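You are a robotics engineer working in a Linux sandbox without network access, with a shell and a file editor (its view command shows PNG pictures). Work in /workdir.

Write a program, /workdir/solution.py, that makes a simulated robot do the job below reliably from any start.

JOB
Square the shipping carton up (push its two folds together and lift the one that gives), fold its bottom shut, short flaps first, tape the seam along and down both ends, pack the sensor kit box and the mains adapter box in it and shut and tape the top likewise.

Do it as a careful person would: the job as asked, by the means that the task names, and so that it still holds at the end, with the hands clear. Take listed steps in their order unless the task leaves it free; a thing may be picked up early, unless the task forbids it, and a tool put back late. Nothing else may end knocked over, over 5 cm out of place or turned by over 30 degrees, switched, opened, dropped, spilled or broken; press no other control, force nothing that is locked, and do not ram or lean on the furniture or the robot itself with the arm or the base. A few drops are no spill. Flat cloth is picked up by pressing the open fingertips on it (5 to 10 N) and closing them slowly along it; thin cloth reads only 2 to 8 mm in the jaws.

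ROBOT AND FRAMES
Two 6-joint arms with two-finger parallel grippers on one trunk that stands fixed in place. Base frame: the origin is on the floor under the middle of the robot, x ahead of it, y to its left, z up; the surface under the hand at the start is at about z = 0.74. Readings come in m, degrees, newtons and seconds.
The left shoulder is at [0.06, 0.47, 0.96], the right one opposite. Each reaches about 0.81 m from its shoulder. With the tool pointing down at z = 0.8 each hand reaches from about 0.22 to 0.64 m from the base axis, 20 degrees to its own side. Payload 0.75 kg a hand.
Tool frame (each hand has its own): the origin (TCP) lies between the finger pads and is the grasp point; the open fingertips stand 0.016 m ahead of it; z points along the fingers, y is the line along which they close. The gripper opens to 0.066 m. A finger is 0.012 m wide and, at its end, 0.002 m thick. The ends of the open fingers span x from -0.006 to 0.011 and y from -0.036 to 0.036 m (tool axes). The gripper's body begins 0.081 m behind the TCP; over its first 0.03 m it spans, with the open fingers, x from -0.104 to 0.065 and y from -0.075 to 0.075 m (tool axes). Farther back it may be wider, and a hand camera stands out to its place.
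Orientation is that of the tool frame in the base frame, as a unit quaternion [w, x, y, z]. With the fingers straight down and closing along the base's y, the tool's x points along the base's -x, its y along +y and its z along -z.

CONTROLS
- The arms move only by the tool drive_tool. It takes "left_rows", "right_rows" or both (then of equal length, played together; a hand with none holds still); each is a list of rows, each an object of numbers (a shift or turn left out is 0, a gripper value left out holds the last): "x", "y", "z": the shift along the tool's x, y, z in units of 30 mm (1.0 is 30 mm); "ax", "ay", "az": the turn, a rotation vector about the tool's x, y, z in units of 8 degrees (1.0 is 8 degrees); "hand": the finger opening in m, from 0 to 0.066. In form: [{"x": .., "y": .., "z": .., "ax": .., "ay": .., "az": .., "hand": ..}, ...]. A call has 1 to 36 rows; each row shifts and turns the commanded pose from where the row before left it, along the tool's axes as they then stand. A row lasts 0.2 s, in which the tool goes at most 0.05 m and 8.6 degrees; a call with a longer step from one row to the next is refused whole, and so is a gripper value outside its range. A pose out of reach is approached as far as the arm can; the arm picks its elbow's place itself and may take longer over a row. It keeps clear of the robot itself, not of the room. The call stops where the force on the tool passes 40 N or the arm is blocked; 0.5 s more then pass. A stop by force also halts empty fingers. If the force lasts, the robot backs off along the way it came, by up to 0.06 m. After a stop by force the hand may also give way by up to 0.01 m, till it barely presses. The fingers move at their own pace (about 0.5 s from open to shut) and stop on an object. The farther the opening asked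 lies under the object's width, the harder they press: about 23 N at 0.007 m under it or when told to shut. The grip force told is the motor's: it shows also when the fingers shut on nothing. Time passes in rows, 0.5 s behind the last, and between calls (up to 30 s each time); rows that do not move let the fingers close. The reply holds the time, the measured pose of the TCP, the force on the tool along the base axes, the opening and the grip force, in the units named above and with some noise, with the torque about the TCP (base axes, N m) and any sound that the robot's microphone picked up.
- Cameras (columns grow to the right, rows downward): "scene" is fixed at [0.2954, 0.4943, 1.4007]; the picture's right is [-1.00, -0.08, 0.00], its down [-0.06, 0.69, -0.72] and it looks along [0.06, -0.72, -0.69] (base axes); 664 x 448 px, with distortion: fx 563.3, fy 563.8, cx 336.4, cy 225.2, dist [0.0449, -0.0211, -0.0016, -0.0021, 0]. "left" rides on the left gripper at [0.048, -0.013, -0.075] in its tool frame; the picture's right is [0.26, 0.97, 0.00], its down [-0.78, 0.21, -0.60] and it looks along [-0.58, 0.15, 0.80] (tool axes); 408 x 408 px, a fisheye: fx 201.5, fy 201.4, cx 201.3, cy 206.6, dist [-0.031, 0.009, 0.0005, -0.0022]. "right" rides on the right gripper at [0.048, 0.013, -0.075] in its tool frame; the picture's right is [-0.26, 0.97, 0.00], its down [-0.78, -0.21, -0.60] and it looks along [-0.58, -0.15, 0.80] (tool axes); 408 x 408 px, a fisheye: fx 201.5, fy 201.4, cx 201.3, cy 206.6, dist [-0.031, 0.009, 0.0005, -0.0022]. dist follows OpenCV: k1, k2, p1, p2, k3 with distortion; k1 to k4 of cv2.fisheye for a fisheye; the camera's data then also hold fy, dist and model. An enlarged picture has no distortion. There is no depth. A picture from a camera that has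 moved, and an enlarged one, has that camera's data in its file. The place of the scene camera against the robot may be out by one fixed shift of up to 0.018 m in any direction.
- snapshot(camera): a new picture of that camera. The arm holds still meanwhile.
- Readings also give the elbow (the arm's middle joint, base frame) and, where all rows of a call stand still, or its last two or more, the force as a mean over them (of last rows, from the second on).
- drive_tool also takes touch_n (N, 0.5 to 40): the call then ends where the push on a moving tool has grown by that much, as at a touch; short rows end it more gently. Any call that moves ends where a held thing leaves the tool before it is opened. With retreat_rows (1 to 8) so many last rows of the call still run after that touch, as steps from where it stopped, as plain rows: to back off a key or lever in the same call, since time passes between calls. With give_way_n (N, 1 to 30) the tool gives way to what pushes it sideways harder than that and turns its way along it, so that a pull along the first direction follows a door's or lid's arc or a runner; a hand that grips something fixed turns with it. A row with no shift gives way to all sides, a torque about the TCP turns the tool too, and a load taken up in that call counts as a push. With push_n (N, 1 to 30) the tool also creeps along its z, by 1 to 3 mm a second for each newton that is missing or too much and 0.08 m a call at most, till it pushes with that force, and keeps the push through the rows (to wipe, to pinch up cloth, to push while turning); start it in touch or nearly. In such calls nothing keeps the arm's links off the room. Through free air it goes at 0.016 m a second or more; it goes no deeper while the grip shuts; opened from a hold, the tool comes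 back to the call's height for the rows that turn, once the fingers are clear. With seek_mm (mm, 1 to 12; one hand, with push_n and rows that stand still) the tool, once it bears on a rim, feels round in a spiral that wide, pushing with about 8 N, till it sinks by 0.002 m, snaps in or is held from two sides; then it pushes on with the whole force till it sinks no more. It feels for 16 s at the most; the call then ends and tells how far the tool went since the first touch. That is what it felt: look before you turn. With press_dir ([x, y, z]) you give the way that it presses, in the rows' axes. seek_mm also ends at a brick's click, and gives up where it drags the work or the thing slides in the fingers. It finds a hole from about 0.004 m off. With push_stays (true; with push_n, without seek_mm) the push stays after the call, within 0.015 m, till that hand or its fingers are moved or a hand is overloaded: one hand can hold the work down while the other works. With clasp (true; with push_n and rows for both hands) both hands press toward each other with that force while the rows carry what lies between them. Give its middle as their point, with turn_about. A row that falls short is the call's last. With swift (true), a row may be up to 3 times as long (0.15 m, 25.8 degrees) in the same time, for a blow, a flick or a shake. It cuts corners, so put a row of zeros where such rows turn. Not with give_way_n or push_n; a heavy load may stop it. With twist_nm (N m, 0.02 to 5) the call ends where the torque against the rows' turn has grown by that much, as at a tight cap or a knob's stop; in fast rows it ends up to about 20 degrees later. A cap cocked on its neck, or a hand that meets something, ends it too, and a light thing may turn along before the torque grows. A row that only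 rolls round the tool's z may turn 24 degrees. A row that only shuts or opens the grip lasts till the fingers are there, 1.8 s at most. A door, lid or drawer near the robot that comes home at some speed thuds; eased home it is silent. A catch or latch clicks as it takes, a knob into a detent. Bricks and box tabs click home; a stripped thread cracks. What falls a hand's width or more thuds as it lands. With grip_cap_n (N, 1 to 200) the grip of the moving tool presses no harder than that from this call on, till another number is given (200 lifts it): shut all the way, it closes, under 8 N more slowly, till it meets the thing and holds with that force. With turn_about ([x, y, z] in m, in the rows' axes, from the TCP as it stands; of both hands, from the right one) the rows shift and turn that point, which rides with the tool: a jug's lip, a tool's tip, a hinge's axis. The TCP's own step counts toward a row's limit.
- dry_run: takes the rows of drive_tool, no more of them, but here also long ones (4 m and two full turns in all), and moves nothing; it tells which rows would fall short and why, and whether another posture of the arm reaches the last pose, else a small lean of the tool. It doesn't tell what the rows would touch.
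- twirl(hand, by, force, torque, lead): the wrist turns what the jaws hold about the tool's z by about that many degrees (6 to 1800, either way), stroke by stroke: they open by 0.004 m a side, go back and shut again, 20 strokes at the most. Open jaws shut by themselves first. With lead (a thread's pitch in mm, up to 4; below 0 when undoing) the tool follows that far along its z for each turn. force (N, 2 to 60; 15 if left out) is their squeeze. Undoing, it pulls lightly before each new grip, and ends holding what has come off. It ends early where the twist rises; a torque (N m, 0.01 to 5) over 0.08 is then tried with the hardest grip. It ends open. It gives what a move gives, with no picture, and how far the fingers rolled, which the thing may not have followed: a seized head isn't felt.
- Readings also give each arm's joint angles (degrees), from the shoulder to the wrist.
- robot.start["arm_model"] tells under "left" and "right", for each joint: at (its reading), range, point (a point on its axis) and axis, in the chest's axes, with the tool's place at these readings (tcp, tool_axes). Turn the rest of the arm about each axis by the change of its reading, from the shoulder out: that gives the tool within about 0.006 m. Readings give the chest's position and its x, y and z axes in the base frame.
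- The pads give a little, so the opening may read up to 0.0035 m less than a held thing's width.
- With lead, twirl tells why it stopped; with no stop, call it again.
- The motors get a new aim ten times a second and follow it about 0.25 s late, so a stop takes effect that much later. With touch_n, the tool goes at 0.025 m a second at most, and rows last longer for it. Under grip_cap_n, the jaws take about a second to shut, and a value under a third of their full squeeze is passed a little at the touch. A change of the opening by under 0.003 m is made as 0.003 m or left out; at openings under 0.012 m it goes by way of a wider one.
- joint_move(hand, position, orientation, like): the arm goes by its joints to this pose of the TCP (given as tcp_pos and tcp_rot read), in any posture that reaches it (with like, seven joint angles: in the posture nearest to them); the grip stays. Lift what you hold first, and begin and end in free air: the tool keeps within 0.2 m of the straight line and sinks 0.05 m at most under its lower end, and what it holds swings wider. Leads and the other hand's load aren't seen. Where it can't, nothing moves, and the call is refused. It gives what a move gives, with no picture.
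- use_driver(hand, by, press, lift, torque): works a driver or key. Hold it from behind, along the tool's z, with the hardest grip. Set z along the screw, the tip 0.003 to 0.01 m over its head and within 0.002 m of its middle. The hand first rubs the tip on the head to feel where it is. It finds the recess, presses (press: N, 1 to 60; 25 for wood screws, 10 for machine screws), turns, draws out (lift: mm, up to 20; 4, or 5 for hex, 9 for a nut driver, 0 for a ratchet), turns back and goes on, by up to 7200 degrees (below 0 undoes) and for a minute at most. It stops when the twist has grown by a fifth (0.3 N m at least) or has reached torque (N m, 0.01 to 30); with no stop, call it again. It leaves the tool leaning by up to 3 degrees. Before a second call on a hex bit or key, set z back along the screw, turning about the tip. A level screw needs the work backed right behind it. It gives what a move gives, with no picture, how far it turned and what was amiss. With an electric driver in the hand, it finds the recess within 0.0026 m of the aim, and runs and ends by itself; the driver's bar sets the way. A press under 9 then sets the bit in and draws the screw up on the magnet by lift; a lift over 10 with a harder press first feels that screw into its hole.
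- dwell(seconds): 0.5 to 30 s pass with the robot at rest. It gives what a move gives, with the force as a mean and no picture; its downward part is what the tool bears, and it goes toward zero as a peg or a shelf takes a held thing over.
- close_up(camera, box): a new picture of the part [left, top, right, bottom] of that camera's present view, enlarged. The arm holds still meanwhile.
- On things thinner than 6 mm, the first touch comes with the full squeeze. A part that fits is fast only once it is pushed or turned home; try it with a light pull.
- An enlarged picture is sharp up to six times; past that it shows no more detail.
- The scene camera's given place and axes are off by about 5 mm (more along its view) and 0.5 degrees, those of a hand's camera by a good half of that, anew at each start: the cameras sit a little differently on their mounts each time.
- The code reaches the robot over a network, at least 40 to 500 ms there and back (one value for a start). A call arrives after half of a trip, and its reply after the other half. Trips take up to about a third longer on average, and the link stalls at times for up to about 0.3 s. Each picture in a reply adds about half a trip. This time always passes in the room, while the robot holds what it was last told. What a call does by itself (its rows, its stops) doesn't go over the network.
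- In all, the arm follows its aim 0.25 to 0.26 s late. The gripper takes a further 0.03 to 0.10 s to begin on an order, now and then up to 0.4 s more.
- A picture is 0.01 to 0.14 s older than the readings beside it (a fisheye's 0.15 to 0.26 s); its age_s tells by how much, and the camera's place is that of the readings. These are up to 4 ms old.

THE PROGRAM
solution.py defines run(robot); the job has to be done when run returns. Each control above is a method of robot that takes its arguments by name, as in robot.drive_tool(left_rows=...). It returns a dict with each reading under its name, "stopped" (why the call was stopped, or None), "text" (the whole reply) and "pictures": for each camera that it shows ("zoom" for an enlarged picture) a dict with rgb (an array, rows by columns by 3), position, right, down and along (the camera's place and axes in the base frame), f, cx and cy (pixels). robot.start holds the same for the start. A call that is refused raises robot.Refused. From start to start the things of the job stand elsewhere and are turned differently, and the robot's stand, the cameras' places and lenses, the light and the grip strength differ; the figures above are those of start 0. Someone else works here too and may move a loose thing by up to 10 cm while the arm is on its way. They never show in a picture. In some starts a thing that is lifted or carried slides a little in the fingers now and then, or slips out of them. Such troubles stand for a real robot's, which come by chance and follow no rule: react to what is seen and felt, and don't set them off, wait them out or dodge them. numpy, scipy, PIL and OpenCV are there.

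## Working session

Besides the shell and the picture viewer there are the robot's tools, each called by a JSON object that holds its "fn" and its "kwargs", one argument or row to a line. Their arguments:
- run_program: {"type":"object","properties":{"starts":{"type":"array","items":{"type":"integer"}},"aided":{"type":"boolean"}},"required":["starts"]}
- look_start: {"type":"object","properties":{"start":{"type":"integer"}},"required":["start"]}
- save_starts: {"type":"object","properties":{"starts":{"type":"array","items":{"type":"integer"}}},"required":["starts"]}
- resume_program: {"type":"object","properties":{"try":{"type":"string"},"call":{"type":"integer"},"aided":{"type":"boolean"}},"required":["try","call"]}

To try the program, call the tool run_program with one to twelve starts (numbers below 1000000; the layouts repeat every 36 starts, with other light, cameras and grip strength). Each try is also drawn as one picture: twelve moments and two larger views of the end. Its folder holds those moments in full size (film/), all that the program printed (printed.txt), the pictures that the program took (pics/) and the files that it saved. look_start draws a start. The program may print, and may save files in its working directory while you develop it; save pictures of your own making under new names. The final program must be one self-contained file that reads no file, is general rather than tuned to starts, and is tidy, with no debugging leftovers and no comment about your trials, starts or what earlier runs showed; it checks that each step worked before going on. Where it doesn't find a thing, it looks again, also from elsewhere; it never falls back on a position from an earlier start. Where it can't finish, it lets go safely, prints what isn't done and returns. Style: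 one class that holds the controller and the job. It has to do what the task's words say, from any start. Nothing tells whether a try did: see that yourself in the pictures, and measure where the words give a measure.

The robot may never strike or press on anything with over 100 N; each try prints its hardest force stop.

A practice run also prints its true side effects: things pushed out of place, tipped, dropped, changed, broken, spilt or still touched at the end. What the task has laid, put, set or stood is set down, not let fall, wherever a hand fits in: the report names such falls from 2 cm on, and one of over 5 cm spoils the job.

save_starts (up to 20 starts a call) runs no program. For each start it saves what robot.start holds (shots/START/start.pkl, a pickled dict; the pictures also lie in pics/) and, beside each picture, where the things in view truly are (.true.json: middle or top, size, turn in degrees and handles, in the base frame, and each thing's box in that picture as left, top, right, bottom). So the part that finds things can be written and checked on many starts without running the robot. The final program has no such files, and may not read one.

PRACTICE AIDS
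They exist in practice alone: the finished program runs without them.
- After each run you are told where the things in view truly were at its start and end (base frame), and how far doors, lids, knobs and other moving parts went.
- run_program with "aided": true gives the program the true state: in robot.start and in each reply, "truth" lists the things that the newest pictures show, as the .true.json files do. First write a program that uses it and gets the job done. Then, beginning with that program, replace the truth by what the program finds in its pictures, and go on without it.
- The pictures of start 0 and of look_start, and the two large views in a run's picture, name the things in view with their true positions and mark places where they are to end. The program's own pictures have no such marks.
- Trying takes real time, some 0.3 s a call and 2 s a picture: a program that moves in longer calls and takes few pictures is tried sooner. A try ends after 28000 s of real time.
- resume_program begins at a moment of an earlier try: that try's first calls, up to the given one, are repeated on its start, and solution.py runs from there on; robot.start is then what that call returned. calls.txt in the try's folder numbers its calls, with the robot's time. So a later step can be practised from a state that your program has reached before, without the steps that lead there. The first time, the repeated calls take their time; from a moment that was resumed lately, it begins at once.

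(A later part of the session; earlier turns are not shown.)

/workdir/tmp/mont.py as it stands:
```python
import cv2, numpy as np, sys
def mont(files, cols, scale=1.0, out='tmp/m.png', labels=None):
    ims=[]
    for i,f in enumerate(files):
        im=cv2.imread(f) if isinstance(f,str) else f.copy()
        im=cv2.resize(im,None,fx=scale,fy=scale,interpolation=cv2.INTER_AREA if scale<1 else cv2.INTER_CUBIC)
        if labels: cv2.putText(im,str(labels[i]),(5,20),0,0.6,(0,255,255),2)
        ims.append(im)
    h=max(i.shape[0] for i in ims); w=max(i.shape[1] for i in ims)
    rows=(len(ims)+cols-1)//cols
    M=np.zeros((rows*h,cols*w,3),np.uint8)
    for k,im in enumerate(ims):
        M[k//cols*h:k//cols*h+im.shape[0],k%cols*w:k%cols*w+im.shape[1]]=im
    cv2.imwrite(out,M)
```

View /workdir/tmp/m.png

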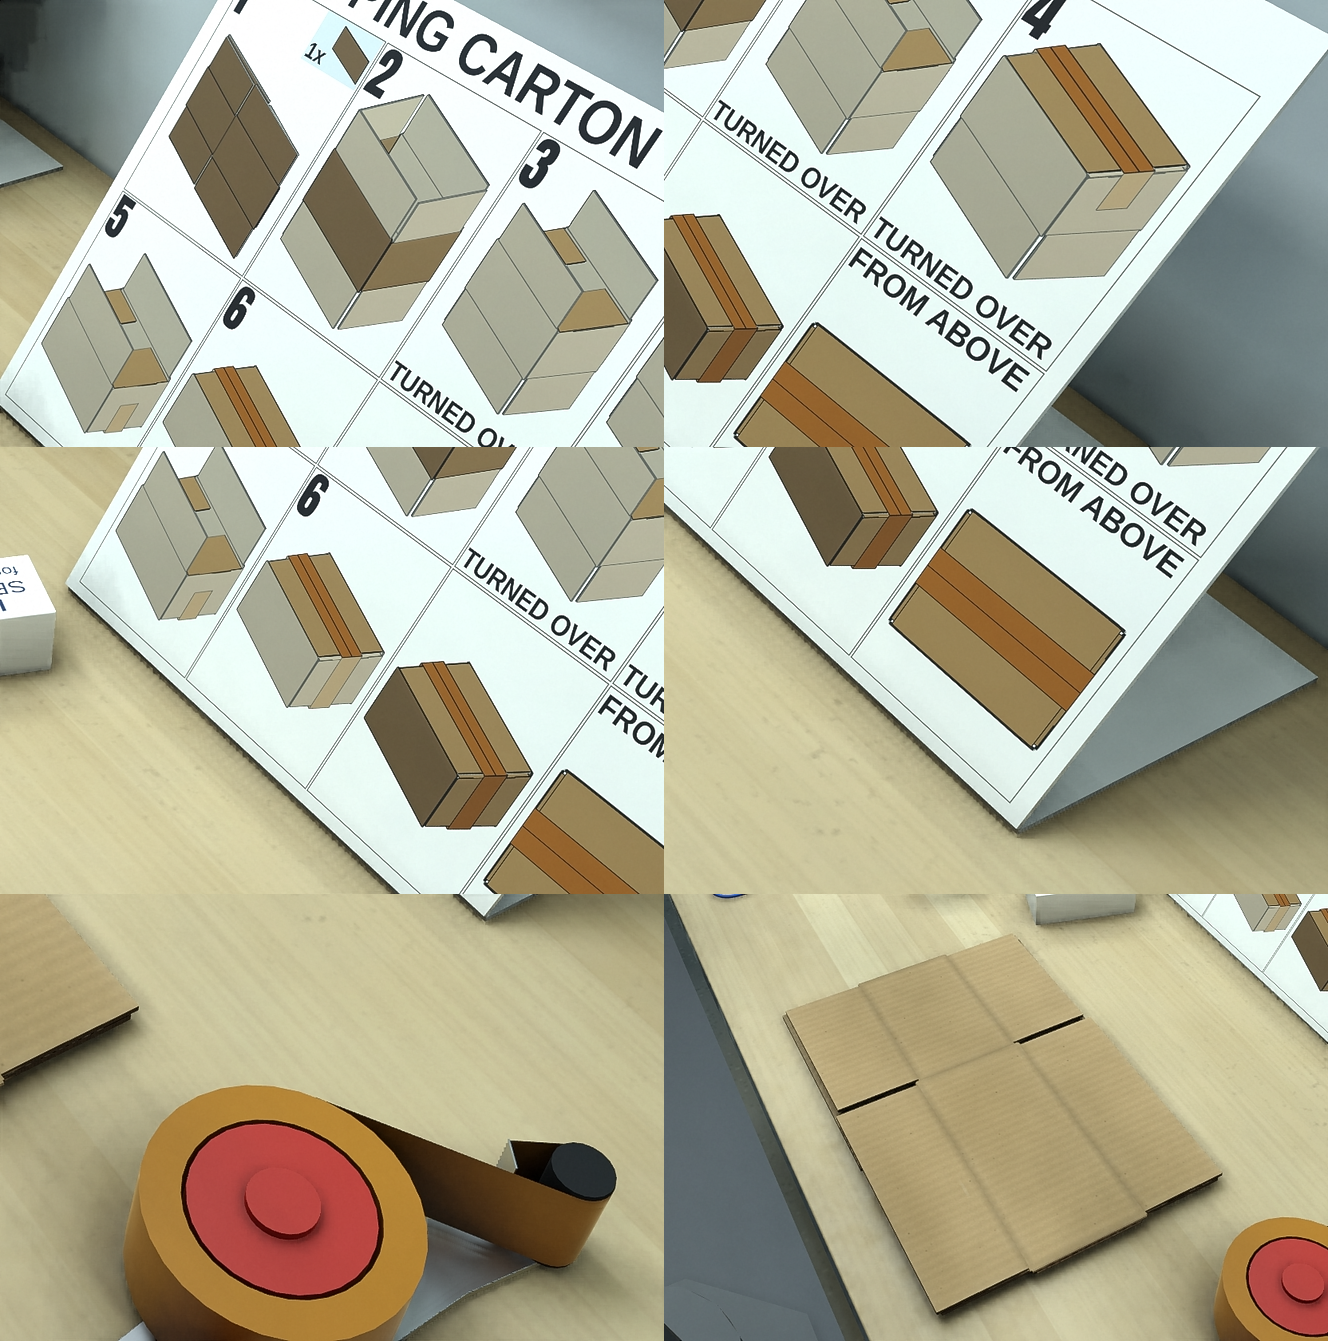

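```bash
cd /workdir; python3 - <<'E'
import json,pickle,numpy as np
for i in range(36):
    t={}
    for c in ['scene','left','right']:
        for x in json.load(open(f'/workdir/shots/{i}/pics/000_{c}.true.json'))['things']: t[x['name']]=x
    d=pickle.load(open(f'/workdir/shots/{i}/start.pkl','rb'))
    x=t.get('blue patch lead')
    print(i, x and x['centre'], x and x['corners'][2:], d['left_tcp_pos'], d['right_tcp_pos'], [ (k,t[k]['centre']) for k in ['green patch lead'] if k in t])
E
python3 -c "import scipy,cv2,numpy;print(scipy.__version__,cv2.__version__,numpy.__version__)"; python3 -c "import matplotlib"; which gcc g++
```

```text
0 [0.313, 0.172, 0.743] [[0.391, 0.148, 0.746], [0.391, 0.196, 0.746]] [0.2848, 0.0491, 1.071] [0.4234, -0.3069, 1.0389] []
1 None None [0.3541, 0.6813, 1.0125] [0.3695, -0.1935, 0.9751] [('green patch lead', [0.313, 0.43, 0.743])]
2 [0.313, 0.272, 0.743] [[0.391, 0.248, 0.746], [0.391, 0.296, 0.746]] [0.3628, 0.2076, 1.0445] [0.3842, -0.1615, 0.9776] []
3 [0.313, 0.272, 0.743] [[0.391, 0.248, 0.746], [0.391, 0.296, 0.746]] [0.3755, 0.1835, 1.0139] [0.3208, -0.1484, 1.0212] []
4 [0.363, 0.222, 0.743] [[0.441, 0.198, 0.746], [0.441, 0.246, 0.746]] [0.3416, 0.0903, 1.0401] [0.3698, -0.193, 0.975] []
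5 [0.363, 0.272, 0.743] [[0.441, 0.248, 0.746], [0.441, 0.296, 0.746]] [0.3728, 0.1895, 1.0257] [0.338, -0.1007, 0.9793] []
6 [0.313, 0.272, 0.743] [[0.391, 0.248, 0.746], [0.391, 0.296, 0.746]] [0.3744, 0.1855, 1.0131] [0.3675, -0.1985, 1.0136] []
7 [0.363, 0.222, 0.743] [[0.441, 0.198, 0.746], [0.441, 0.246, 0.746]] [0.3422, 0.0876, 1.0099] [0.4011, -0.2595, 0.9824] []
8 [0.313, 0.272, 0.743] [[0.391, 0.248, 0.746], [0.391, 0.296, 0.746]] [0.3696, 0.195, 0.9912] [0.3161, -0.1582, 1.032] []
9 [0.363, 0.322, 0.743] [[0.441, 0.298, 0.746], [0.441, 0.346, 0.746]] [0.3273, 0.1331, 0.9862] [0.3283, -0.1301, 1.0302] []
10 None None [0.3028, 0.7402, 1.0445] [0.2795, -0.0716, 1.0696] [('green patch lead', [0.363, 0.53, 0.743])]
11 [0.313, 0.272, 0.743] [[0.391, 0.248, 0.746], [0.391, 0.296, 0.746]] [0.3438, 0.0775, 1.0032] [0.3893, -0.247, 1.027] []
12 [0.313, 0.272, 0.743] [[0.391, 0.248, 0.746], [0.391, 0.296, 0.746]] [0.3263, 0.1373, 1.0372] [0.3643, -0.2028, 0.9715] []
13 [0.313, 0.272, 0.743] [[0.391, 0.248, 0.746], [0.391, 0.296, 0.746]] [0.4106, 0.2825, 0.9786] [0.3354, -0.1092, 0.9893] []
14 [0.363, 0.222, 0.743] [[0.441, 0.198, 0.746], [0.441, 0.246, 0.746]] [0.3457, 0.072, 1.0379] [0.374, -0.1852, 1.0098] []
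15 None None [0.3452, 0.6935, 1.0271] [0.3709, -0.191, 1.0092] []
16 [0.263, 0.272, 0.743] [[0.341, 0.248, 0.746], [0.341, 0.296, 0.746]] [0.3664, 0.2009, 1.0446] [0.3331, -0.1146, 0.9913] []
17 None None [0.3481, 0.0574, 1.0301] [0.4273, -0.3047, 1.0137] []
18 [0.313, 0.172, 0.743] [[0.391, 0.148, 0.746], [0.391, 0.196, 0.746]] [0.2829, 0.0598, 1.0541] [0.3298, -0.2573, 1.0566] []
19 [0.363, 0.372, 0.743] [[0.441, 0.348, 0.746], [0.441, 0.396, 0.746]] [0.4197, 0.4056, 1.0291] [0.2862, -0.0265, 1.0127] []
20 None None [0.3546, 0.6811, 1.0139] [0.3866, -0.2658, 1.0276] []
21 [0.263, 0.172, 0.743] [[0.341, 0.148, 0.746], [0.341, 0.196, 0.746]] [0.3527, 0.0196, 1.0233] [0.4294, -0.3812, 1.0052] []
22 None None [0.3239, 0.7184, 1.0275] [0.3274, -0.1328, 1.0467] [('green patch lead', [0.313, 0.48, 0.743])]
23 [0.263, 0.222, 0.743] [[0.341, 0.198, 0.746], [0.341, 0.246, 0.746]] [0.3422, 0.0876, 1.0063] [0.3589, -0.2134, 1.0163] []
24 [0.313, 0.272, 0.743] [[0.391, 0.248, 0.746], [0.391, 0.296, 0.746]] [0.3303, 0.1245, 1.0274] [0.3238, -0.1401, 1.0277] []
25 [0.313, 0.272, 0.743] [[0.391, 0.248, 0.746], [0.391, 0.296, 0.746]] [0.3716, 0.1912, 1.0149] [0.3166, -0.1567, 1.0423] []
26 [0.263, 0.222, 0.743] [[0.341, 0.198, 0.746], [0.341, 0.246, 0.746]] [0.3483, 0.0557, 0.9814] [0.3531, -0.2229, 1.048] []
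27 [0.413, 0.322, 0.743] [[0.491, 0.298, 0.746], [0.491, 0.346, 0.746]] [0.415, 0.2849, 1.0456] [0.2779, -0.0759, 1.0371] []
28 [0.363, 0.372, 0.743] [[0.441, 0.348, 0.746], [0.441, 0.396, 0.746]] [0.3702, 0.3039, 1.0212] [0.3447, -0.0703, 1.0072] []
29 [0.363, 0.272, 0.743] [[0.441, 0.248, 0.746], [0.441, 0.296, 0.746]] [0.3098, 0.1722, 1.061] [0.2695, -0.1033, 1.0644] []
30 [0.313, 0.272, 0.743] [[0.391, 0.248, 0.746], [0.391, 0.296, 0.746]] [0.3154, 0.1604, 1.0275] [0.3291, -0.1272, 1.042] []
31 [0.263, 0.272, 0.743] [[0.341, 0.248, 0.746], [0.341, 0.296, 0.746]] [0.3315, 0.1242, 1.034] [0.3192, -0.1516, 1.0209] []
32 [0.263, 0.272, 0.743] [[0.341, 0.248, 0.746], [0.341, 0.296, 0.746]] [0.331, 0.1237, 1.0153] [0.3582, -0.2148, 1.0109] []
33 [0.313, 0.272, 0.743] [[0.391, 0.248, 0.746], [0.391, 0.296, 0.746]] [0.3849, 0.1613, 0.9739] [0.3735, -0.1853, 0.9773] []
34 [0.263, 0.222, 0.743] [[0.341, 0.198, 0.746], [0.341, 0.246, 0.746]] [0.348, 0.0599, 1.0267] [0.381, -0.2921, 1.0141] []
35 [0.313, 0.272, 0.743] [[0.391, 0.248, 0.746], [0.391, 0.296, 0.746]] [0.3297, 0.127, 1.0163] [0.3169, -0.1568, 1.027] []
1.16.1 4.12.0 2.3.5Traceback (most recent call last):
  File "<string>", line 1, in <module>
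    import matplotlib
ModuleNotFoundError: No module named 'matplotlib'
which: no gcc in (/usr/local/sbin:/usr/local/bin:/usr/sbin:/usr/bin:/sbin:/bin)
which: no g++ in (/usr/local/sbin:/usr/local/bin:/usr/sbin:/usr/bin:/sbin:/bin)
```

```bash
cd /workdir; mkdir -p dev; cat > dev/lib.py <<'E'
import numpy as np, cv2, pickle, os, json
from scipy.spatial.transform import Rotation as Rot
np.set_printoptions(precision=4,suppress=True,linewidth=200)
A=np.array
def unit(v):
    v=A(v,float); return v/np.linalg.norm(v)
def q2R(q): return Rot.from_quat([q[1],q[2],q[3],q[0]]).as_matrix()
def R2q(R):
    q=Rot.from_matrix(R).as_quat(); return [float(q[3]),float(q[0]),float(q[1]),float(q[2])]
def rv(axis,deg): return Rot.from_rotvec(unit(axis)*np.radians(deg)).as_matrix()
def logR(R): return Rot.from_matrix(R).as_rotvec()
def expR(v): return Rot.from_rotvec(v).as_matrix()
def frame(z,y=None,x=None):
    z=unit(z)
    if y is not None:
        x=unit(np.cross(y,z))
    else:
        x=unit(A(x,float)-z*np.dot(x,z))
    return np.column_stack([x,np.cross(z,x),z])
DOWN=frame([0,0,-1],y=[0,1,0])
X,Y,Z=np.eye(3)
# arm: ViperX-like
def fk(side,q):
    s=1 if side=='left' else -1
    q=np.radians(q)
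    R=rv(Z,np.degrees(-s*q[0])); p=A([0.06,0.47*s,0.96])
    R=R@expR(Y*q[1]); p=p+R@A([0.06,0,0.3]); el=p
    return R,p
class Chain:
    def __init__(s,m,chest=(0,0,0.96)):
        k=[0,1,3,4,5,6]
        s.at=A(m['at'])[k]; s.rng=A(m['range'])[k]; s.pt=A(m['point'])[k]+chest; s.ax=A([unit(a) for a in A(m['axis'])[k]])
        s.tcp=A(m['tcp'])+chest; u,_,vt=np.linalg.svd(A(m['tool_axes']).T); s.R=u@vt
    def fk(s,q,full=False):
        R=np.eye(3); t=np.zeros(3); pts=[];axs=[]
        for i in range(6):
            pts.append(R@s.pt[i]+t); axs.append(R@s.ax[i])
            Ri=expR(s.ax[i]*np.radians(q[i]-s.at[i]))
            t=t+R@(s.pt[i]-Ri@s.pt[i]); R=R@Ri
        p=R@s.tcp+t
        if full: return p,R@s.R,A(pts),A(axs)
        return p,R@s.R
    def jac(s,q):
        p,R,pts,axs=s.fk(q,True)
        return np.vstack([np.cross(axs,p-pts).T,axs.T])
    def ik(s,p,R,q0,it=60):
        q=A(q0,float)
        for _ in range(it):
            pp,RR,pts,axs=s.fk(q,True)
            e=np.r_[p-pp,0.2*logR(R@RR.T)]
            if np.linalg.norm(e)<1e-5: break
            J=np.vstack([np.cross(axs,pp-pts).T,0.2*axs.T])
            d=J.T@np.linalg.solve(J@J.T+1e-5*np.eye(6),e)
            d*=min(1,0.3/np.abs(d).max())
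            q=np.clip(q+np.degrees(d),s.rng[:,0],s.rng[:,1])
        return q,np.linalg.norm(e)
def project(cam,P):
    P=np.atleast_2d(P)-A(cam['position']); M=A([cam['right'],cam['down'],cam['along']]); c=P@M.T
    f=cam['f']; fy=cam.get('fy',f); mod=cam.get('model')
    if mod=='fisheye':
        r=np.hypot(c[:,0],c[:,1])+1e-12; th=np.arctan2(r,c[:,2]); k=cam['dist']
        d=th*(1+k[0]*th**2+k[1]*th**4+k[2]*th**6+k[3]*th**8); x=c[:,0]/r*d; y=c[:,1]/r*d
    else:
        x=c[:,0]/c[:,2]; y=c[:,1]/c[:,2]
        if mod=='radial':
            k1,k2,p1,p2,k3=cam['dist']; r2=x*x+y*y; g=1+k1*r2+k2*r2**2+k3*r2**3
            x,y=x*g+2*p1*x*y+p2*(r2+2*x*x), y*g+p1*(r2+2*y*y)+2*p2*x*y
    return np.column_stack([cam['cx']+f*x,cam['cy']+fy*y])
def rays(cam,uv):
    uv=np.atleast_2d(A(uv,float)); f=cam['f']; fy=cam.get('fy',f); mod=cam.get('model')
    x=(uv[:,0]-cam['cx'])/f; y=(uv[:,1]-cam['cy'])/fy
    if mod=='fisheye':
        d=np.hypot(x,y)+1e-12; th=d.copy(); k=cam['dist']
        for _ in range(8): th=d/(1+k[0]*th**2+k[1]*th**4+k[2]*th**6+k[3]*th**8)
        c=np.column_stack([x/d*np.sin(th),y/d*np.sin(th),np.cos(th)])
    else:
        if mod=='radial':
            k1,k2,p1,p2,k3=cam['dist']; x0,y0=x.copy(),y.copy()
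            for _ in range(8):
                r2=x*x+y*y; g=1+k1*r2+k2*r2**2+k3*r2**3
                x,y=(x0-2*p1*x*y-p2*(r2+2*x*x))/g,(y0-p1*(r2+2*y*y)-2*p2*x*y)/g
        c=np.column_stack([x,y,np.ones_like(x)]); c/=np.linalg.norm(c,axis=1)[:,None]
    return c@A([cam['right'],cam['down'],cam['along']])
def onplane(cam,uv,z):
    d=rays(cam,uv); o=A(cam['position']); return o+d*((z-o[2])/d[:,2])[:,None]
def loadpic(path):
    c=json.load(open(path[:-4]+'.json')); c['rgb']=cv2.imread(path)[:,:,::-1].copy(); return c
class Dev:
    def __init__(s,robot):
        s.rb=robot; s.r=robot.start; s.truth={}; s.n=0; s.note(s.r)
        s.cmd={h:s.pose(h) for h in ('left','right')}
    def note(s,r):
        if 'left_tcp_pos' in r: s.r=r
        for t in r.get('truth',[]) or []: s.truth[t['name']]=t
        return r
    def call(s,name,**k):
        s.n+=1
        return s.note(getattr(s.rb,name)(**k))
    def pose(s,h): return A(s.r[h+'_tcp_pos']),q2R(s.r[h+'_tcp_rot'])
    def q(s,h): return A(s.r[h+'_joint angles'])[[0,1,3,4,5,6]]
    def show(s,tag='',hs=('left','right')):
        for h in hs:
            p,R=s.pose(h); pc,Rc=s.cmd[h]
            print(f"[{s.n}] {tag} {h[0]} t={s.r['time_s']} p={p} dp={(p-pc)*1000} dR={np.degrees(logR(R@Rc.T)).round(1)} F={s.r[h+'_force']} w={s.r[h+'_grip_width']} gf={s.r[h+'_gripper_force']} q={s.q(h)} stop={s.r.get('stopped')}")
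    def rows(s,start,poses):
        p,R=start; out=[]
        for p2,R2 in poses:
            d=R.T@(p2-p)/0.03; a=np.degrees(logR(R.T@R2))/8
            out.append(dict(x=float(d[0]),y=float(d[1]),z=float(d[2]),ax=float(a[0]),ay=float(a[1]),az=float(a[2]))); p,R=p2,R2
        return out
    def move(s,left=None,right=None,step=0.03,ang=7,grip=None,n=None,**kw):
        """left/right: (p,R) or list of (p,R)"""
        way={h:([t] if isinstance(t,tuple) else list(t)) for h,t in (('left',left),('right',right)) if t is not None}
        K=max(len(w) for w in way.values())
        cur={h:s.cmd[h] for h in way}; seq={h:[] for h in way}
        for k in range(K):
            tg={}
            for h in way:
                p,R=way[h][min(k,len(way[h])-1)]
                tg[h]=(cur[h][0] if p is None else A(p,float),cur[h][1] if R is None else R)
            m=n or max(1,int(np.ceil(max(max(np.linalg.norm(tg[h][0]-cur[h][0])/step,np.degrees(np.linalg.norm(logR(tg[h][1]@cur[h][1].T)))/ang) for h in way))))
            for h in way:
                w=logR(tg[h][1]@cur[h][1].T)
                seq[h]+=[(cur[h][0]+(tg[h][0]-cur[h][0])*i/m,expR(w*i/m)@cur[h][1]) for i in range(1,m+1)]
            cur=tg
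        N=len(seq[next(iter(way))])
        for i in range(0,N,36):
            a={}
            for h in way:
                a[h+'_rows']=s.rows(s.cmd[h],seq[h][i:i+36])
                if grip and h in grip: a[h+'_rows'][0]['hand']=grip[h]
            r=s.call('drive_tool',**a,**kw)
            for h in way: s.cmd[h]=seq[h][i:i+36][-1]
            if r['stopped']:
                print('STOP',r['stopped'])
                for h in way: s.cmd[h]=s.pose(h)
                break
        return r
    def grip(s,h,w,**kw): return s.call('drive_tool',**{h+'_rows':[{'hand':w}]},**kw)
    def snap(s,c): return s.call('snapshot',camera=c)['pictures'][c]
    def zoom(s,c,box): return s.call('close_up',camera=c,box=[int(b) for b in box])['pictures']['zoom']
E
cat > solution.py <<'E'
import sys; sys.path.insert(0,'/workdir/dev')
from lib import *
def run(robot):
    d=Dev(robot)
    d.show('start')
    p0,R0=d.pose('right')
    # command semantics
    for i in range(3):
        r=d.move(right=(p0+[0.05,0,-0.05],R0)); d.show('out',['right'])
        r=d.move(right=(p0,R0)); d.show('back',['right'])
    print(r['text'])
    d.move(right=([0.35,-0.47,1.0],DOWN)); d.show('above',['right'])
    d.snap('right'); d.snap('scene')
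    print(d.truth.get('red tape gun'))
    g=d.truth['red tape gun']; c=A(g['centre'])
    for k,(p,R) in enumerate([(c+[-0.08,0,0.15],DOWN),(c+[-0.02,0,0.12],rv(Y,25)@DOWN),(c+[0.06,0,0.10],rv(Y,25)@DOWN),(c+[0.08,0.08,0.07],rv(Z,-70)@DOWN),(c+[0.08,-0.08,0.09],rv(Z,70)@DOWN)]):
        d.move(right=(p,R)); d.show('view',['right'])
        cam=d.snap('right')
        u=project(cam,c+rv(Z,g['yaw'])@A([0.1,0,0]))[0]
        d.zoom('right',[max(0,u[0]-70),max(0,u[1]-70),min(407,u[0]+70),min(407,u[1]+70)])
    print(d.truth.get('red tape gun'))
E
```

```text
(no output)
```

{"fn": "run_program", "kwargs": {
  "starts": [6],
  "aided": true
}}

```text
start 6: the program ran to its end; ended at 23 s after 24 calls; force stops 0; side effects: none; picture: runs/004_start6/film.png
truly, at the start (base frame, m): shipping carton middle [0.376, -0.065, 0.742], turned -90.0 degrees; sensor kit box middle [0.6, 0.076, 0.76], turned 90.0 degrees; shipping carton inside top [0.331, -0.065, 0.818], turned -90.0 degrees; mains adapter box middle [0.329, 0.132, 0.76], turned 146.0 degrees; shipping carton back wall middle [0.376, -0.215, 0.751], turned to 178.0 degrees (shut 90.0, open 0.0); shipping carton back bottom flap middle [0.287, -0.215, 0.751], turned to 0.0 degrees (shut 90.0, open 0.0); blue patch plug middle [0.422, 0.248, 0.746], turned -90.0 degrees; shipping carton back top flap middle [0.464, -0.215, 0.751], turned to 0.0 degrees (shut 90.0, open 0.0); blue patch lead middle [0.313, 0.272, 0.743]; blue patch plug middle [0.422, 0.296, 0.746], turned -90.0 degrees; shipping carton left wall middle [0.376, -0.035, 0.748], turned to 2.0 degrees (shut 90.0, open 0.0); shipping carton front bottom flap middle [0.287, -0.065, 0.742], turned to 0.0 degrees (shut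 90.0, open 0.0); black patch plug middle [0.422, 0.352, 0.746], turned -90.0 degrees; shipping carton front top flap middle [0.464, -0.065, 0.742], turned to 0.0 degrees (shut 90.0, open 0.0); shipping carton left bottom flap middle [0.291, -0.035, 0.748], turned to 0.0 degrees (shut 90.0, open 0.0); shipping carton left top flap middle [0.46, -0.035, 0.748], turned to 0.0 degrees (shut 90.0, open 0.0)
truly, at the end (base frame, m): shipping carton middle [0.376, -0.065, 0.742], turned -90.0 degrees; sensor kit box middle [0.6, 0.076, 0.76], turned 90.0 degrees; shipping carton inside top [0.331, -0.065, 0.818], turned -90.0 degrees; mains adapter box middle [0.329, 0.132, 0.76], turned 146.0 degrees; red tape gun middle [0.434, -0.455, 0.769], turned 8.0 degrees; blue patch plug middle [0.422, 0.248, 0.746], turned -90.0 degrees; kit case middle [0.479, -0.778, 0.753], turned -180.0 degrees; blue patch lead middle [0.313, 0.272, 0.743]; blue patch plug middle [0.422, 0.296, 0.746], turned -90.0 degrees; fuse pack middle [0.269, -0.672, 0.757], turned 178.0 degrees; reject bin middle [0.775, -0.62, 0.79], turned -93.0 degrees; shipping carton right top flap middle [0.461, -0.245, 0.744], turned to -0.0 degrees (shut 90.0, open 0.0); black patch plug middle [0.422, 0.352, 0.746], turned -90.0 degrees; shipping carton back top flap middle [0.464, -0.215, 0.751], turned to 0.0 degrees (shut 90.0, open 0.0); earthing block middle [0.267, -0.735, 0.759], turned -94.0 degrees; black patch lead middle [0.313, 0.376, 0.743]
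truly, parts that move: shipping carton back wall turns from 90 (shut) to 0 (open) degrees: 178 at the start, 178 to 178 on the way, 178 at the end; shipping carton back bottom flap turns from 90 (shut) to 0 (open) degrees: 0 at the start, 0 to 0 on the way, 0 at the end; shipping carton back top flap turns from 90 (shut) to 0 (open) degrees: 0 at the start, 0 to 0 on the way, 0 at the end; shipping carton left wall turns from 90 (shut) to 0 (open) degrees: 2 at the start, 2 to 2 on the way, 2 at the end; shipping carton front bottom flap turns from 90 (shut) to 0 (open) degrees: 0 at the start, 0 to 0 on the way, 0 at the end; shipping carton front top flap turns from 90 (shut) to 0 (open) degrees: 0 at the start, 0 to 0 on the way, 0 at the end; shipping carton left bottom flap turns from 90 (shut) to 0 (open) degrees: 0 at the start, 0 to 0 on the way, 0 at the end; shipping carton left top flap turns from 90 (shut) to 0 (open) degrees: 0 at the start, 0 to 0 on the way, 0 at the end
41.1 11.6 84.7 -0.1 84.8 40.8] stop=None
[5] out r t=6.0 p=[ 0.4135 -0.1997  0.9645] dp=[-4.  -1.2  0.9] dR=[-0.   0.1 -0.1] F=[-5.0, -3.8, -1.4] w=0.066 gf=0.2 q=[37.5 19.3 82.2 -0.1 79.8 37.2] stop=None
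[6] back r t=7.2 p=[ 0.3704 -0.198   1.0093] dp=[ 2.9  0.5 -4.3] dR=[-0.2  0.2 -0.1] F=[5.2, 4.5, 0.9] w=0.066 gf=0.1 q=[41.3 11.8 84.4 -0.1 85.3 41. ] stop=None
time_s: 7.2
left_tcp_pos: [0.3741, 0.185, 1.0129]
left_tcp_rot: [-0.007, 0.001, 1.0, 0.006]
left_force: [0.5, -0.2, -0.1]
left_wrist_torque: [0.03, -0.05, 0.02]
left_grip_width: 0.066
left_gripper_force: 0.1
left_joint angles: [42.2, 13.7, 0.0, 81.0, 0.1, 86.4, 42.1]
left_elbow: [0.1559, 0.3831, 1.2371]
right_tcp_pos: [0.3704, -0.198, 1.0093]
right_tcp_rot: [-0.009, -0.002, 1.0, -0.009]
right_force: [5.2, 4.5, 0.9]
right_wrist_torque: [0.07, -0.03, 0.06]
right_grip_width: 0.066
right_gripper_force: 0.1
right_joint angles: [41.3, 11.8, 0.0, 84.4, -0.1, 85.3, 41.0]
right_elbow: [0.15, -0.391, 1.241]
right joints allow a turn about the tool's z of: [130.0, -210.0]
chest position: [0.0, -0.0, 0.9602]
chest axes: [[1.0, 0.0, 0.0], [0.0, 1.0, 0.0], [0.0, 0.0, 1.0]]
[7] above r t=9.8 p=[ 0.3509 -0.4674  0.999 ] dp=[ 0.9  2.6 -1. ] dR=[ 0.5  0.2 -0.1] F=[4.4, 0.9, 1.2] w=0.066 gf=0.1 q=[  0.1 -11.3 114.3   0.5  77.3   0.1] stop=None
{'name': 'red tape gun', 'centre': [0.434, -0.455, 0.769], 'size': [0.307, 0.125, 0.058], 'yaw': 8.0, 'tilt': 0, 'foot_top_z': [0.74, 0.798], 'handles': [[0.344, -0.485, 0.769]]}
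[10] view r t=11.3 p=[ 0.355  -0.4545  0.9221] dp=[1.  0.5 3.1] dR=[ 0.6 -0.6 -0. ] F=[0.2, -0.5, 1.9] w=0.066 gf=0.1 q=[  2.7  -5.7 124.1   0.6  61.1   2.3] stop=None
[13] view r t=13.1 p=[ 0.4116 -0.4515  0.8877] dp=[-2.4  3.5 -1.3] dR=[ 0.7 -0.   0.2] F=[-5.1, -0.1, -0.1] w=0.066 gf=0.1 q=[ 2.2 23.2 95.5  1.5 86.3  1.4] stop=None
[16] view r t=14.5 p=[ 0.4907 -0.4495  0.8678] dp=[-3.3  5.5 -1.2] dR=[0.8 0.3 0.3] F=[-7.2, -0.2, -0.4] w=0.066 gf=0.1 q=[ 2.  39.2 71.6  1.4 94.5  1.3] stop=None
[19] view r t=17.6 p=[ 0.5121 -0.3734  0.8312] dp=[-1.9  1.6 -7.8] dR=[ 0.7  0.9 -0. ] F=[6.8, 1.3, -2.5] w=0.066 gf=0.1 q=[11.6 31.5 89.3  1.1 60.  81.1] stop=None
[22] view r t=22.7 p=[ 0.5089 -0.529   0.8495] dp=[-5.1  6.  -9.5] dR=[ 1.1  1.4 -0.4] F=[-1.7, 0.7, -1.3] w=0.066 gf=0.0 q=[ -7.9  28.6  90.5   1.   62.5 -78.1] stop=None
{'name': 'red tape gun', 'centre': [0.434, -0.455, 0.769], 'size': [0.307, 0.125, 0.058], 'yaw': 8.0, 'tilt': 0, 'foot_top_z': [0.74, 0.798], 'handles': [[0.344, -0.485, 0.769]]}
```

```bash
cd /workdir; head -8 runs/004_start6/printed.txt; ls runs/004_start6/pics/*.png; python3 -c "
import sys,glob; sys.path.insert(0,'tmp')
from mont import mont
f=sorted(glob.glob('runs/004_start6/pics/*.png'))[3:]
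mont([x for x in f if 'scene' not in x],4,1.0,'tmp/m.png')
"
```

```text
[0] start l t=0.0 p=[0.3744 0.1855 1.0131] dp=[0. 0. 0.] dR=[0. 0. 0.] F=[0.2, 0.8, 0.3] w=0.066 gf=0.1 q=[42.2 13.7 80.9 -0.1 86.5 42.1] stop=None
[0] start r t=0.0 p=[ 0.3675 -0.1985  1.0136] dp=[0. 0. 0.] dR=[0. 0. 0.] F=[0.3, -0.6, -0.1] w=0.066 gf=0.0 q=[41.5 11.  84.8  0.  85.4 41.2] stop=None
[1] out r t=1.2 p=[ 0.4133 -0.1998  0.9638] dp=[-4.2 -1.3  0.2] dR=[-0.   0.1 -0.2] F=[-5.5, -4.4, -0.8] w=0.066 gf=0.1 q=[37.4 19.3 82.2 -0.1 79.7 37.3] stop=None
[2] back r t=2.4 p=[ 0.3705 -0.1989  1.01  ] dp=[ 3.  -0.4 -3.6] dR=[0. 0. 0.] F=[4.2, 3.9, 1.8] w=0.066 gf=0.1 q=[41.2 11.4 84.8 -0.1 84.9 40.9] stop=None
[3] out r t=3.6 p=[ 0.4129 -0.1996  0.9637] dp=[-4.6 -1.1  0.1] dR=[-0.   0.1 -0.1] F=[-4.6, -3.6, -1.9] w=0.066 gf=0.1 q=[37.5 19.3 82.4 -0.1 79.7 37.3] stop=None
[4] back r t=4.8 p=[ 0.3713 -0.1987  1.0091] dp=[ 3.8 -0.2 -4.5] dR=[0. 0. 0.] F=[5.4, 3.6, 0.8] w=0.066 gf=0.0 q=[41.1 11.6 84.7 -0.1 84.8 40.8] stop=None
[5] out r t=6.0 p=[ 0.4135 -0.1997  0.9645] dp=[-4.  -1.2  0.9] dR=[-0.   0.1 -0.1] F=[-5.0, -3.8, -1.4] w=0.066 gf=0.2 q=[37.5 19.3 82.2 -0.1 79.8 37.2] stop=None
[6] back r t=7.2 p=[ 0.3704 -0.198   1.0093] dp=[ 2.9  0.5 -4.3] dR=[-0.2  0.2 -0.1] F=[5.2, 4.5, 0.9] w=0.066 gf=0.1 q=[41.3 11.8 84.4 -0.1 85.3 41. ] stop=None
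runs/004_start6/pics/000_left.png
runs/004_start6/pics/000_right.png
runs/004_start6/pics/000_scene.png
runs/004_start6/pics/009_right.png
runs/004_start6/pics/010_scene.png
runs/004_start6/pics/012_right.png
runs/004_start6/pics/013_zoom.png
runs/004_start6/pics/015_right.png
runs/004_start6/pics/016_zoom.png
runs/004_start6/pics/018_right.png
runs/004_start6/pics/019_zoom.png
runs/004_start6/pics/022_right.png
runs/004_start6/pics/023_zoom.png
runs/004_start6/pics/026_right.png
runs/004_start6/pics/027_zoom.png
```

View /workdir/tmp/m.png

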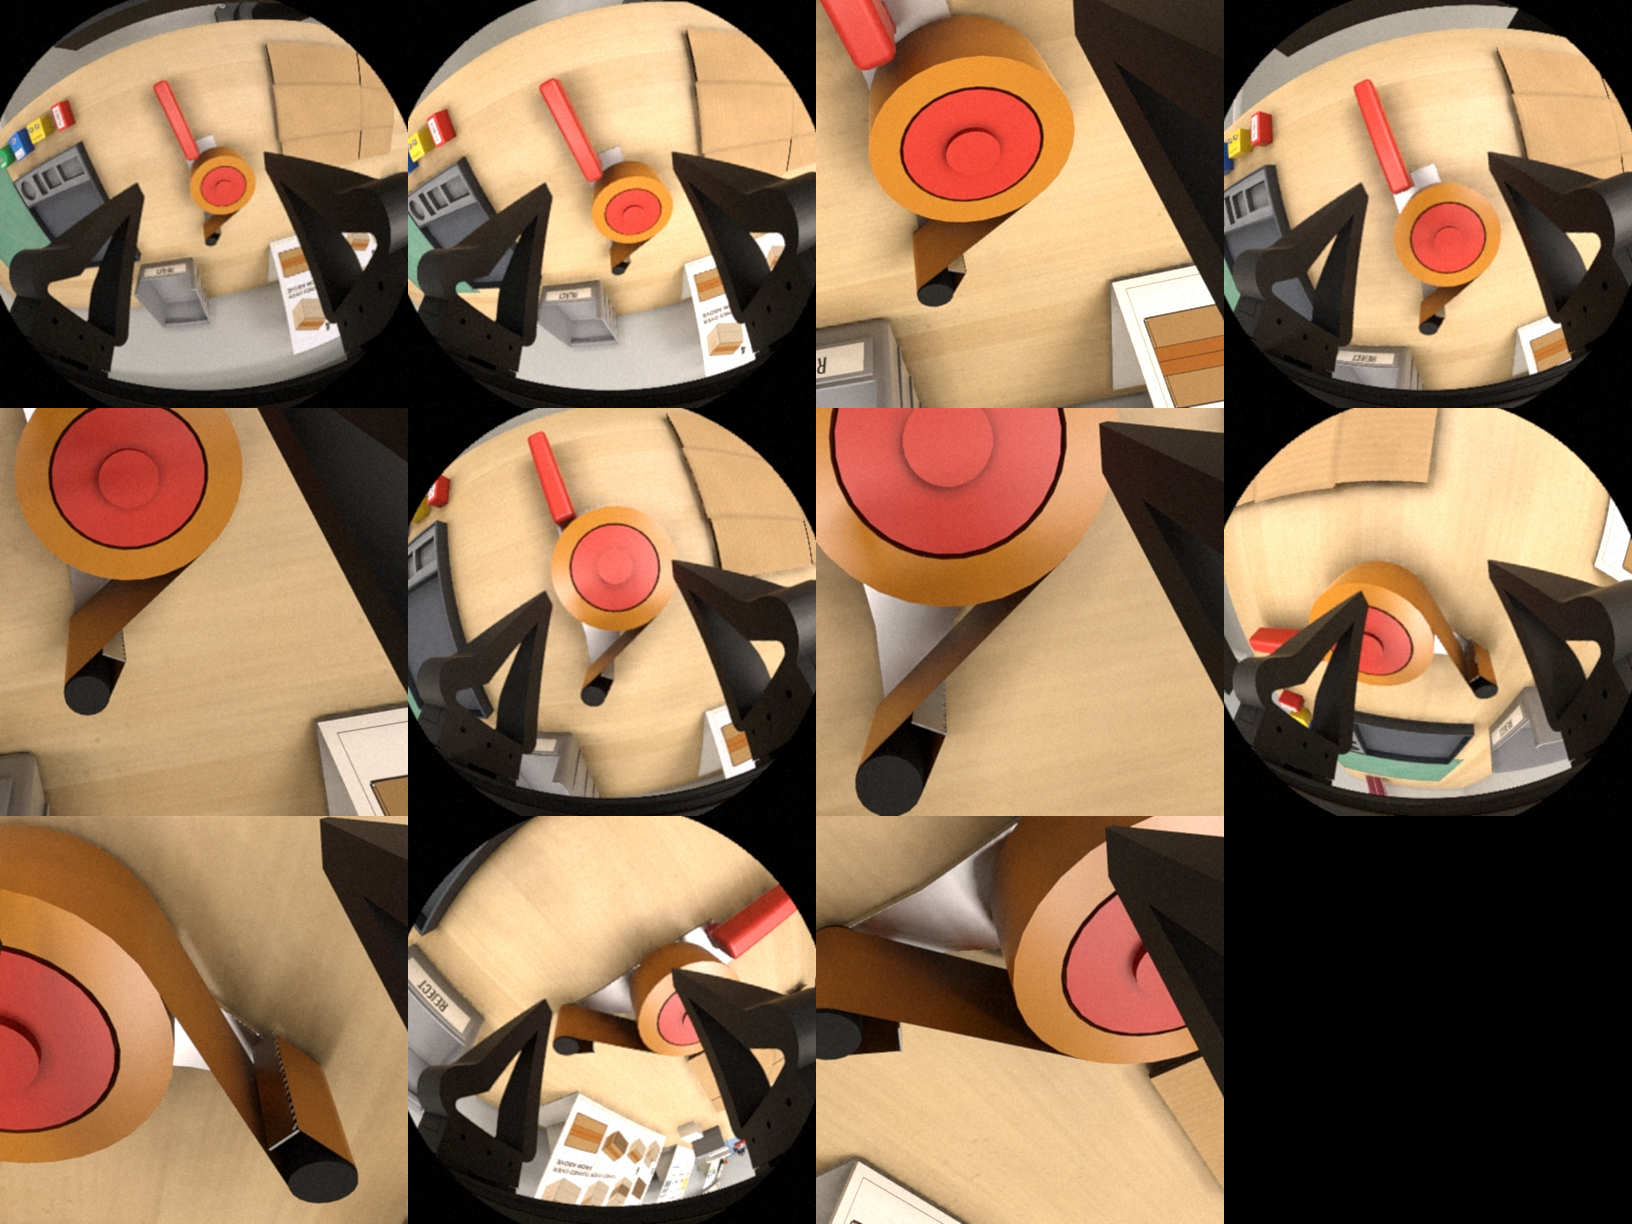

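```bash
cd /workdir; cat > solution.py <<'E'
import sys; sys.path.insert(0,'/workdir/dev')
from lib import *
def run(robot):
    d=Dev(robot)
    sc=robot.start['pictures']['scene']
    d.move(left=([0.3,0.55,1.1],DOWN))
    al=A(sc['along']); rt=A(sc['right']); dn=A(sc['down'])
    p=A([0.35,-0.12,0.92])
    for k,(R,w) in enumerate([(frame(-dn*0+rt*-1,y=dn),0.066),(frame(-rt,y=dn),0.0),(frame(-rt,y=al),0.0),(frame(-rt,y=-al),0.03)]):
        if k==3: break
        R=rv(al,0)@R
        try:
            r=d.call('joint_move',hand='right',position=list(p+[0.1,0,0.1]),orientation=R2q(R)); d.cmd['right']=(p+[0.1,0,0.1],R)
        except robot.Refused as e: print('refused',e); continue
        d.grip('right',w); d.show('view',['right'])
        pp,RR=d.pose('right'); print(RR)
        u=project(sc,pp-RR[:,2]*0.08)[0]
        d.zoom('scene',[max(0,u[0]-150),max(0,u[1]-120),min(663,u[0]+150),min(447,u[1]+120)])
        u=project(sc,pp-RR[:,2]*0.03)[0]
        d.zoom('scene',[max(0,u[0]-80),max(0,u[1]-60),min(663,u[0]+80),min(447,u[1]+60)])
E
```

```text
(no output)
```

{"fn": "run_program", "kwargs": {
  "starts": [13],
  "aided": true
}}

```text
start 13: the program ran to its end; ended at 15 s after 13 calls; force stops 0; side effects: none; picture: runs/005_start13/film.png
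truly, at the start (base frame, m): shipping carton middle [0.298, 0.028, 0.742], turned -82.0 degrees; sensor kit box middle [0.649, 0.098, 0.76], turned 167.0 degrees; shipping carton inside top [0.254, 0.021, 0.818], turned -82.0 degrees; mains adapter box middle [0.454, 0.112, 0.76], turned 88.0 degrees; blue patch plug middle [0.422, 0.296, 0.746], turned -90.0 degrees; blue patch plug middle [0.422, 0.248, 0.746], turned -90.0 degrees; shipping carton back wall middle [0.32, -0.121, 0.751], turned to 178.0 degrees (shut 90.0, open 0.0); black patch plug middle [0.422, 0.352, 0.746], turned -90.0 degrees; shipping carton back top flap middle [0.408, -0.108, 0.751], turned to 0.0 degrees (shut 90.0, open 0.0); blue patch lead middle [0.313, 0.272, 0.743]; black patch plug middle [0.422, 0.4, 0.746], turned -90.0 degrees; shipping carton back bottom flap middle [0.232, -0.134, 0.751], turned to 0.0 degrees (shut 90.0, open 0.0); black patch lead middle [0.313, 0.376, 0.743]; green patch plug middle [0.422, 0.456, 0.746], turned -90.0 degrees; shipping carton front top flap middle [0.386, 0.041, 0.742], turned to 0.0 degrees (shut 90.0, open 0.0); shipping carton left wall middle [0.294, 0.057, 0.748], turned to 2.0 degrees (shut 90.0, open 0.0)
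truly, at the end (base frame, m): shipping carton middle [0.298, 0.028, 0.742], turned -82.0 degrees; sensor kit box middle [0.649, 0.098, 0.76], turned 167.0 degrees; shipping carton inside top [0.254, 0.021, 0.818], turned -82.0 degrees; mains adapter box middle [0.454, 0.112, 0.76], turned 88.0 degrees; shipping carton back top flap middle [0.408, -0.108, 0.751], turned to 0.0 degrees (shut 90.0, open 0.0); shipping carton back wall middle [0.32, -0.121, 0.751], turned to 178.0 degrees (shut 90.0, open 0.0); carton leaflet middle [0.724, -0.187, 0.873], turned -97.0 degrees; shipping carton front top flap middle [0.386, 0.041, 0.742], turned to 0.0 degrees (shut 90.0, open 0.0); red tape gun middle [0.4, -0.394, 0.769], turned 15.0 degrees; shipping carton back bottom flap middle [0.232, -0.134, 0.751], turned to 0.0 degrees (shut 90.0, open 0.0); shipping carton left top flap middle [0.378, 0.07, 0.748], turned to 0.0 degrees (shut 90.0, open 0.0); green patch lead middle [0.313, 0.48, 0.743]; shipping carton left wall middle [0.294, 0.057, 0.748], turned to 2.0 degrees (shut 90.0, open 0.0); green patch plug middle [0.422, 0.504, 0.746], turned -90.0 degrees; green patch plug middle [0.422, 0.456, 0.746], turned -90.0 degrees; black patch lead middle [0.313, 0.376, 0.743]
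truly, parts that move: shipping carton back wall turns from 90 (shut) to 0 (open) degrees: 178 at the start, 178 to 178 on the way, 178 at the end; shipping carton back top flap turns from 90 (shut) to 0 (open) degrees: 0 at the start, 0 to 0 on the way, 0 at the end; shipping carton back bottom flap turns from 90 (shut) to 0 (open) degrees: 0 at the start, 0 to 0 on the way, 0 at the end; shipping carton front top flap turns from 90 (shut) to 0 (open) degrees: 0 at the start, 0 to 0 on the way, 0 at the end; shipping carton left wall turns from 90 (shut) to 0 (open) degrees: 2 at the start, 2 to 2 on the way, 2 at the end; shipping carton front bottom flap turns from 90 (shut) to 0 (open) degrees: 0 at the start, 0 to 0 on the way, 0 at the end; shipping carton left top flap turns from 90 (shut) to 0 (open) degrees: 0 at the start, 0 to 0 on the way, 0 at the end; shipping carton left bottom flap turns from 90 (shut) to 0 (open) degrees: 0 at the start, 0 to 0 on the way, 0 at the end
[3] view r t=7.5 p=[ 0.4485 -0.1171  1.0049] dp=[ -1.5   2.9 -15.1] dR=[-1.3  1.4  0.3] F=[2.8, 4.7, -1.9] w=0.0659 gf=0.0 q=[ 51.2  15.1 122.9  32.1 -50.6 -62.6] stop=None
[[ 0.2806 -0.3576  0.8907]
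 [-0.6033  0.656   0.4535]
 [-0.7465 -0.6647 -0.0317]]
[7] view r t=10.6 p=[ 0.4485 -0.1175  1.0049] dp=[ -1.5   2.5 -15.1] dR=[-1.3  1.4  0.2] F=[2.1, 3.4, -2.5] w=0.0 gf=19.3 q=[ 51.2  15.  123.   32.1 -50.6 -62.6] stop=None
[[ 0.2789 -0.3566  0.8917]
 [-0.6047  0.6561  0.4515]
 [-0.746  -0.6651 -0.0326]]
[11] view r t=14.4 p=[ 0.4486 -0.1183  1.0064] dp=[ -1.4   1.7 -13.6] dR=[-0.7  1.3  0.2] F=[1.8, 3.5, -2.1] w=0.0 gf=19.1 q=[  51.2   14.9  123.    31.9  -51.  -152. ] stop=None
[[ 0.3555  0.2806  0.8916]
 [-0.6632 -0.5964  0.4521]
 [ 0.6586 -0.752  -0.0259]]
```

```bash
cd /workdir; python3 -c "
import sys,glob; sys.path.insert(0,'tmp')
from mont import mont
f=sorted(glob.glob('runs/005_start13/pics/*zoom.png'))
mont(f,2,1.0,'tmp/m.png')
"
```

```text
(no output)
```

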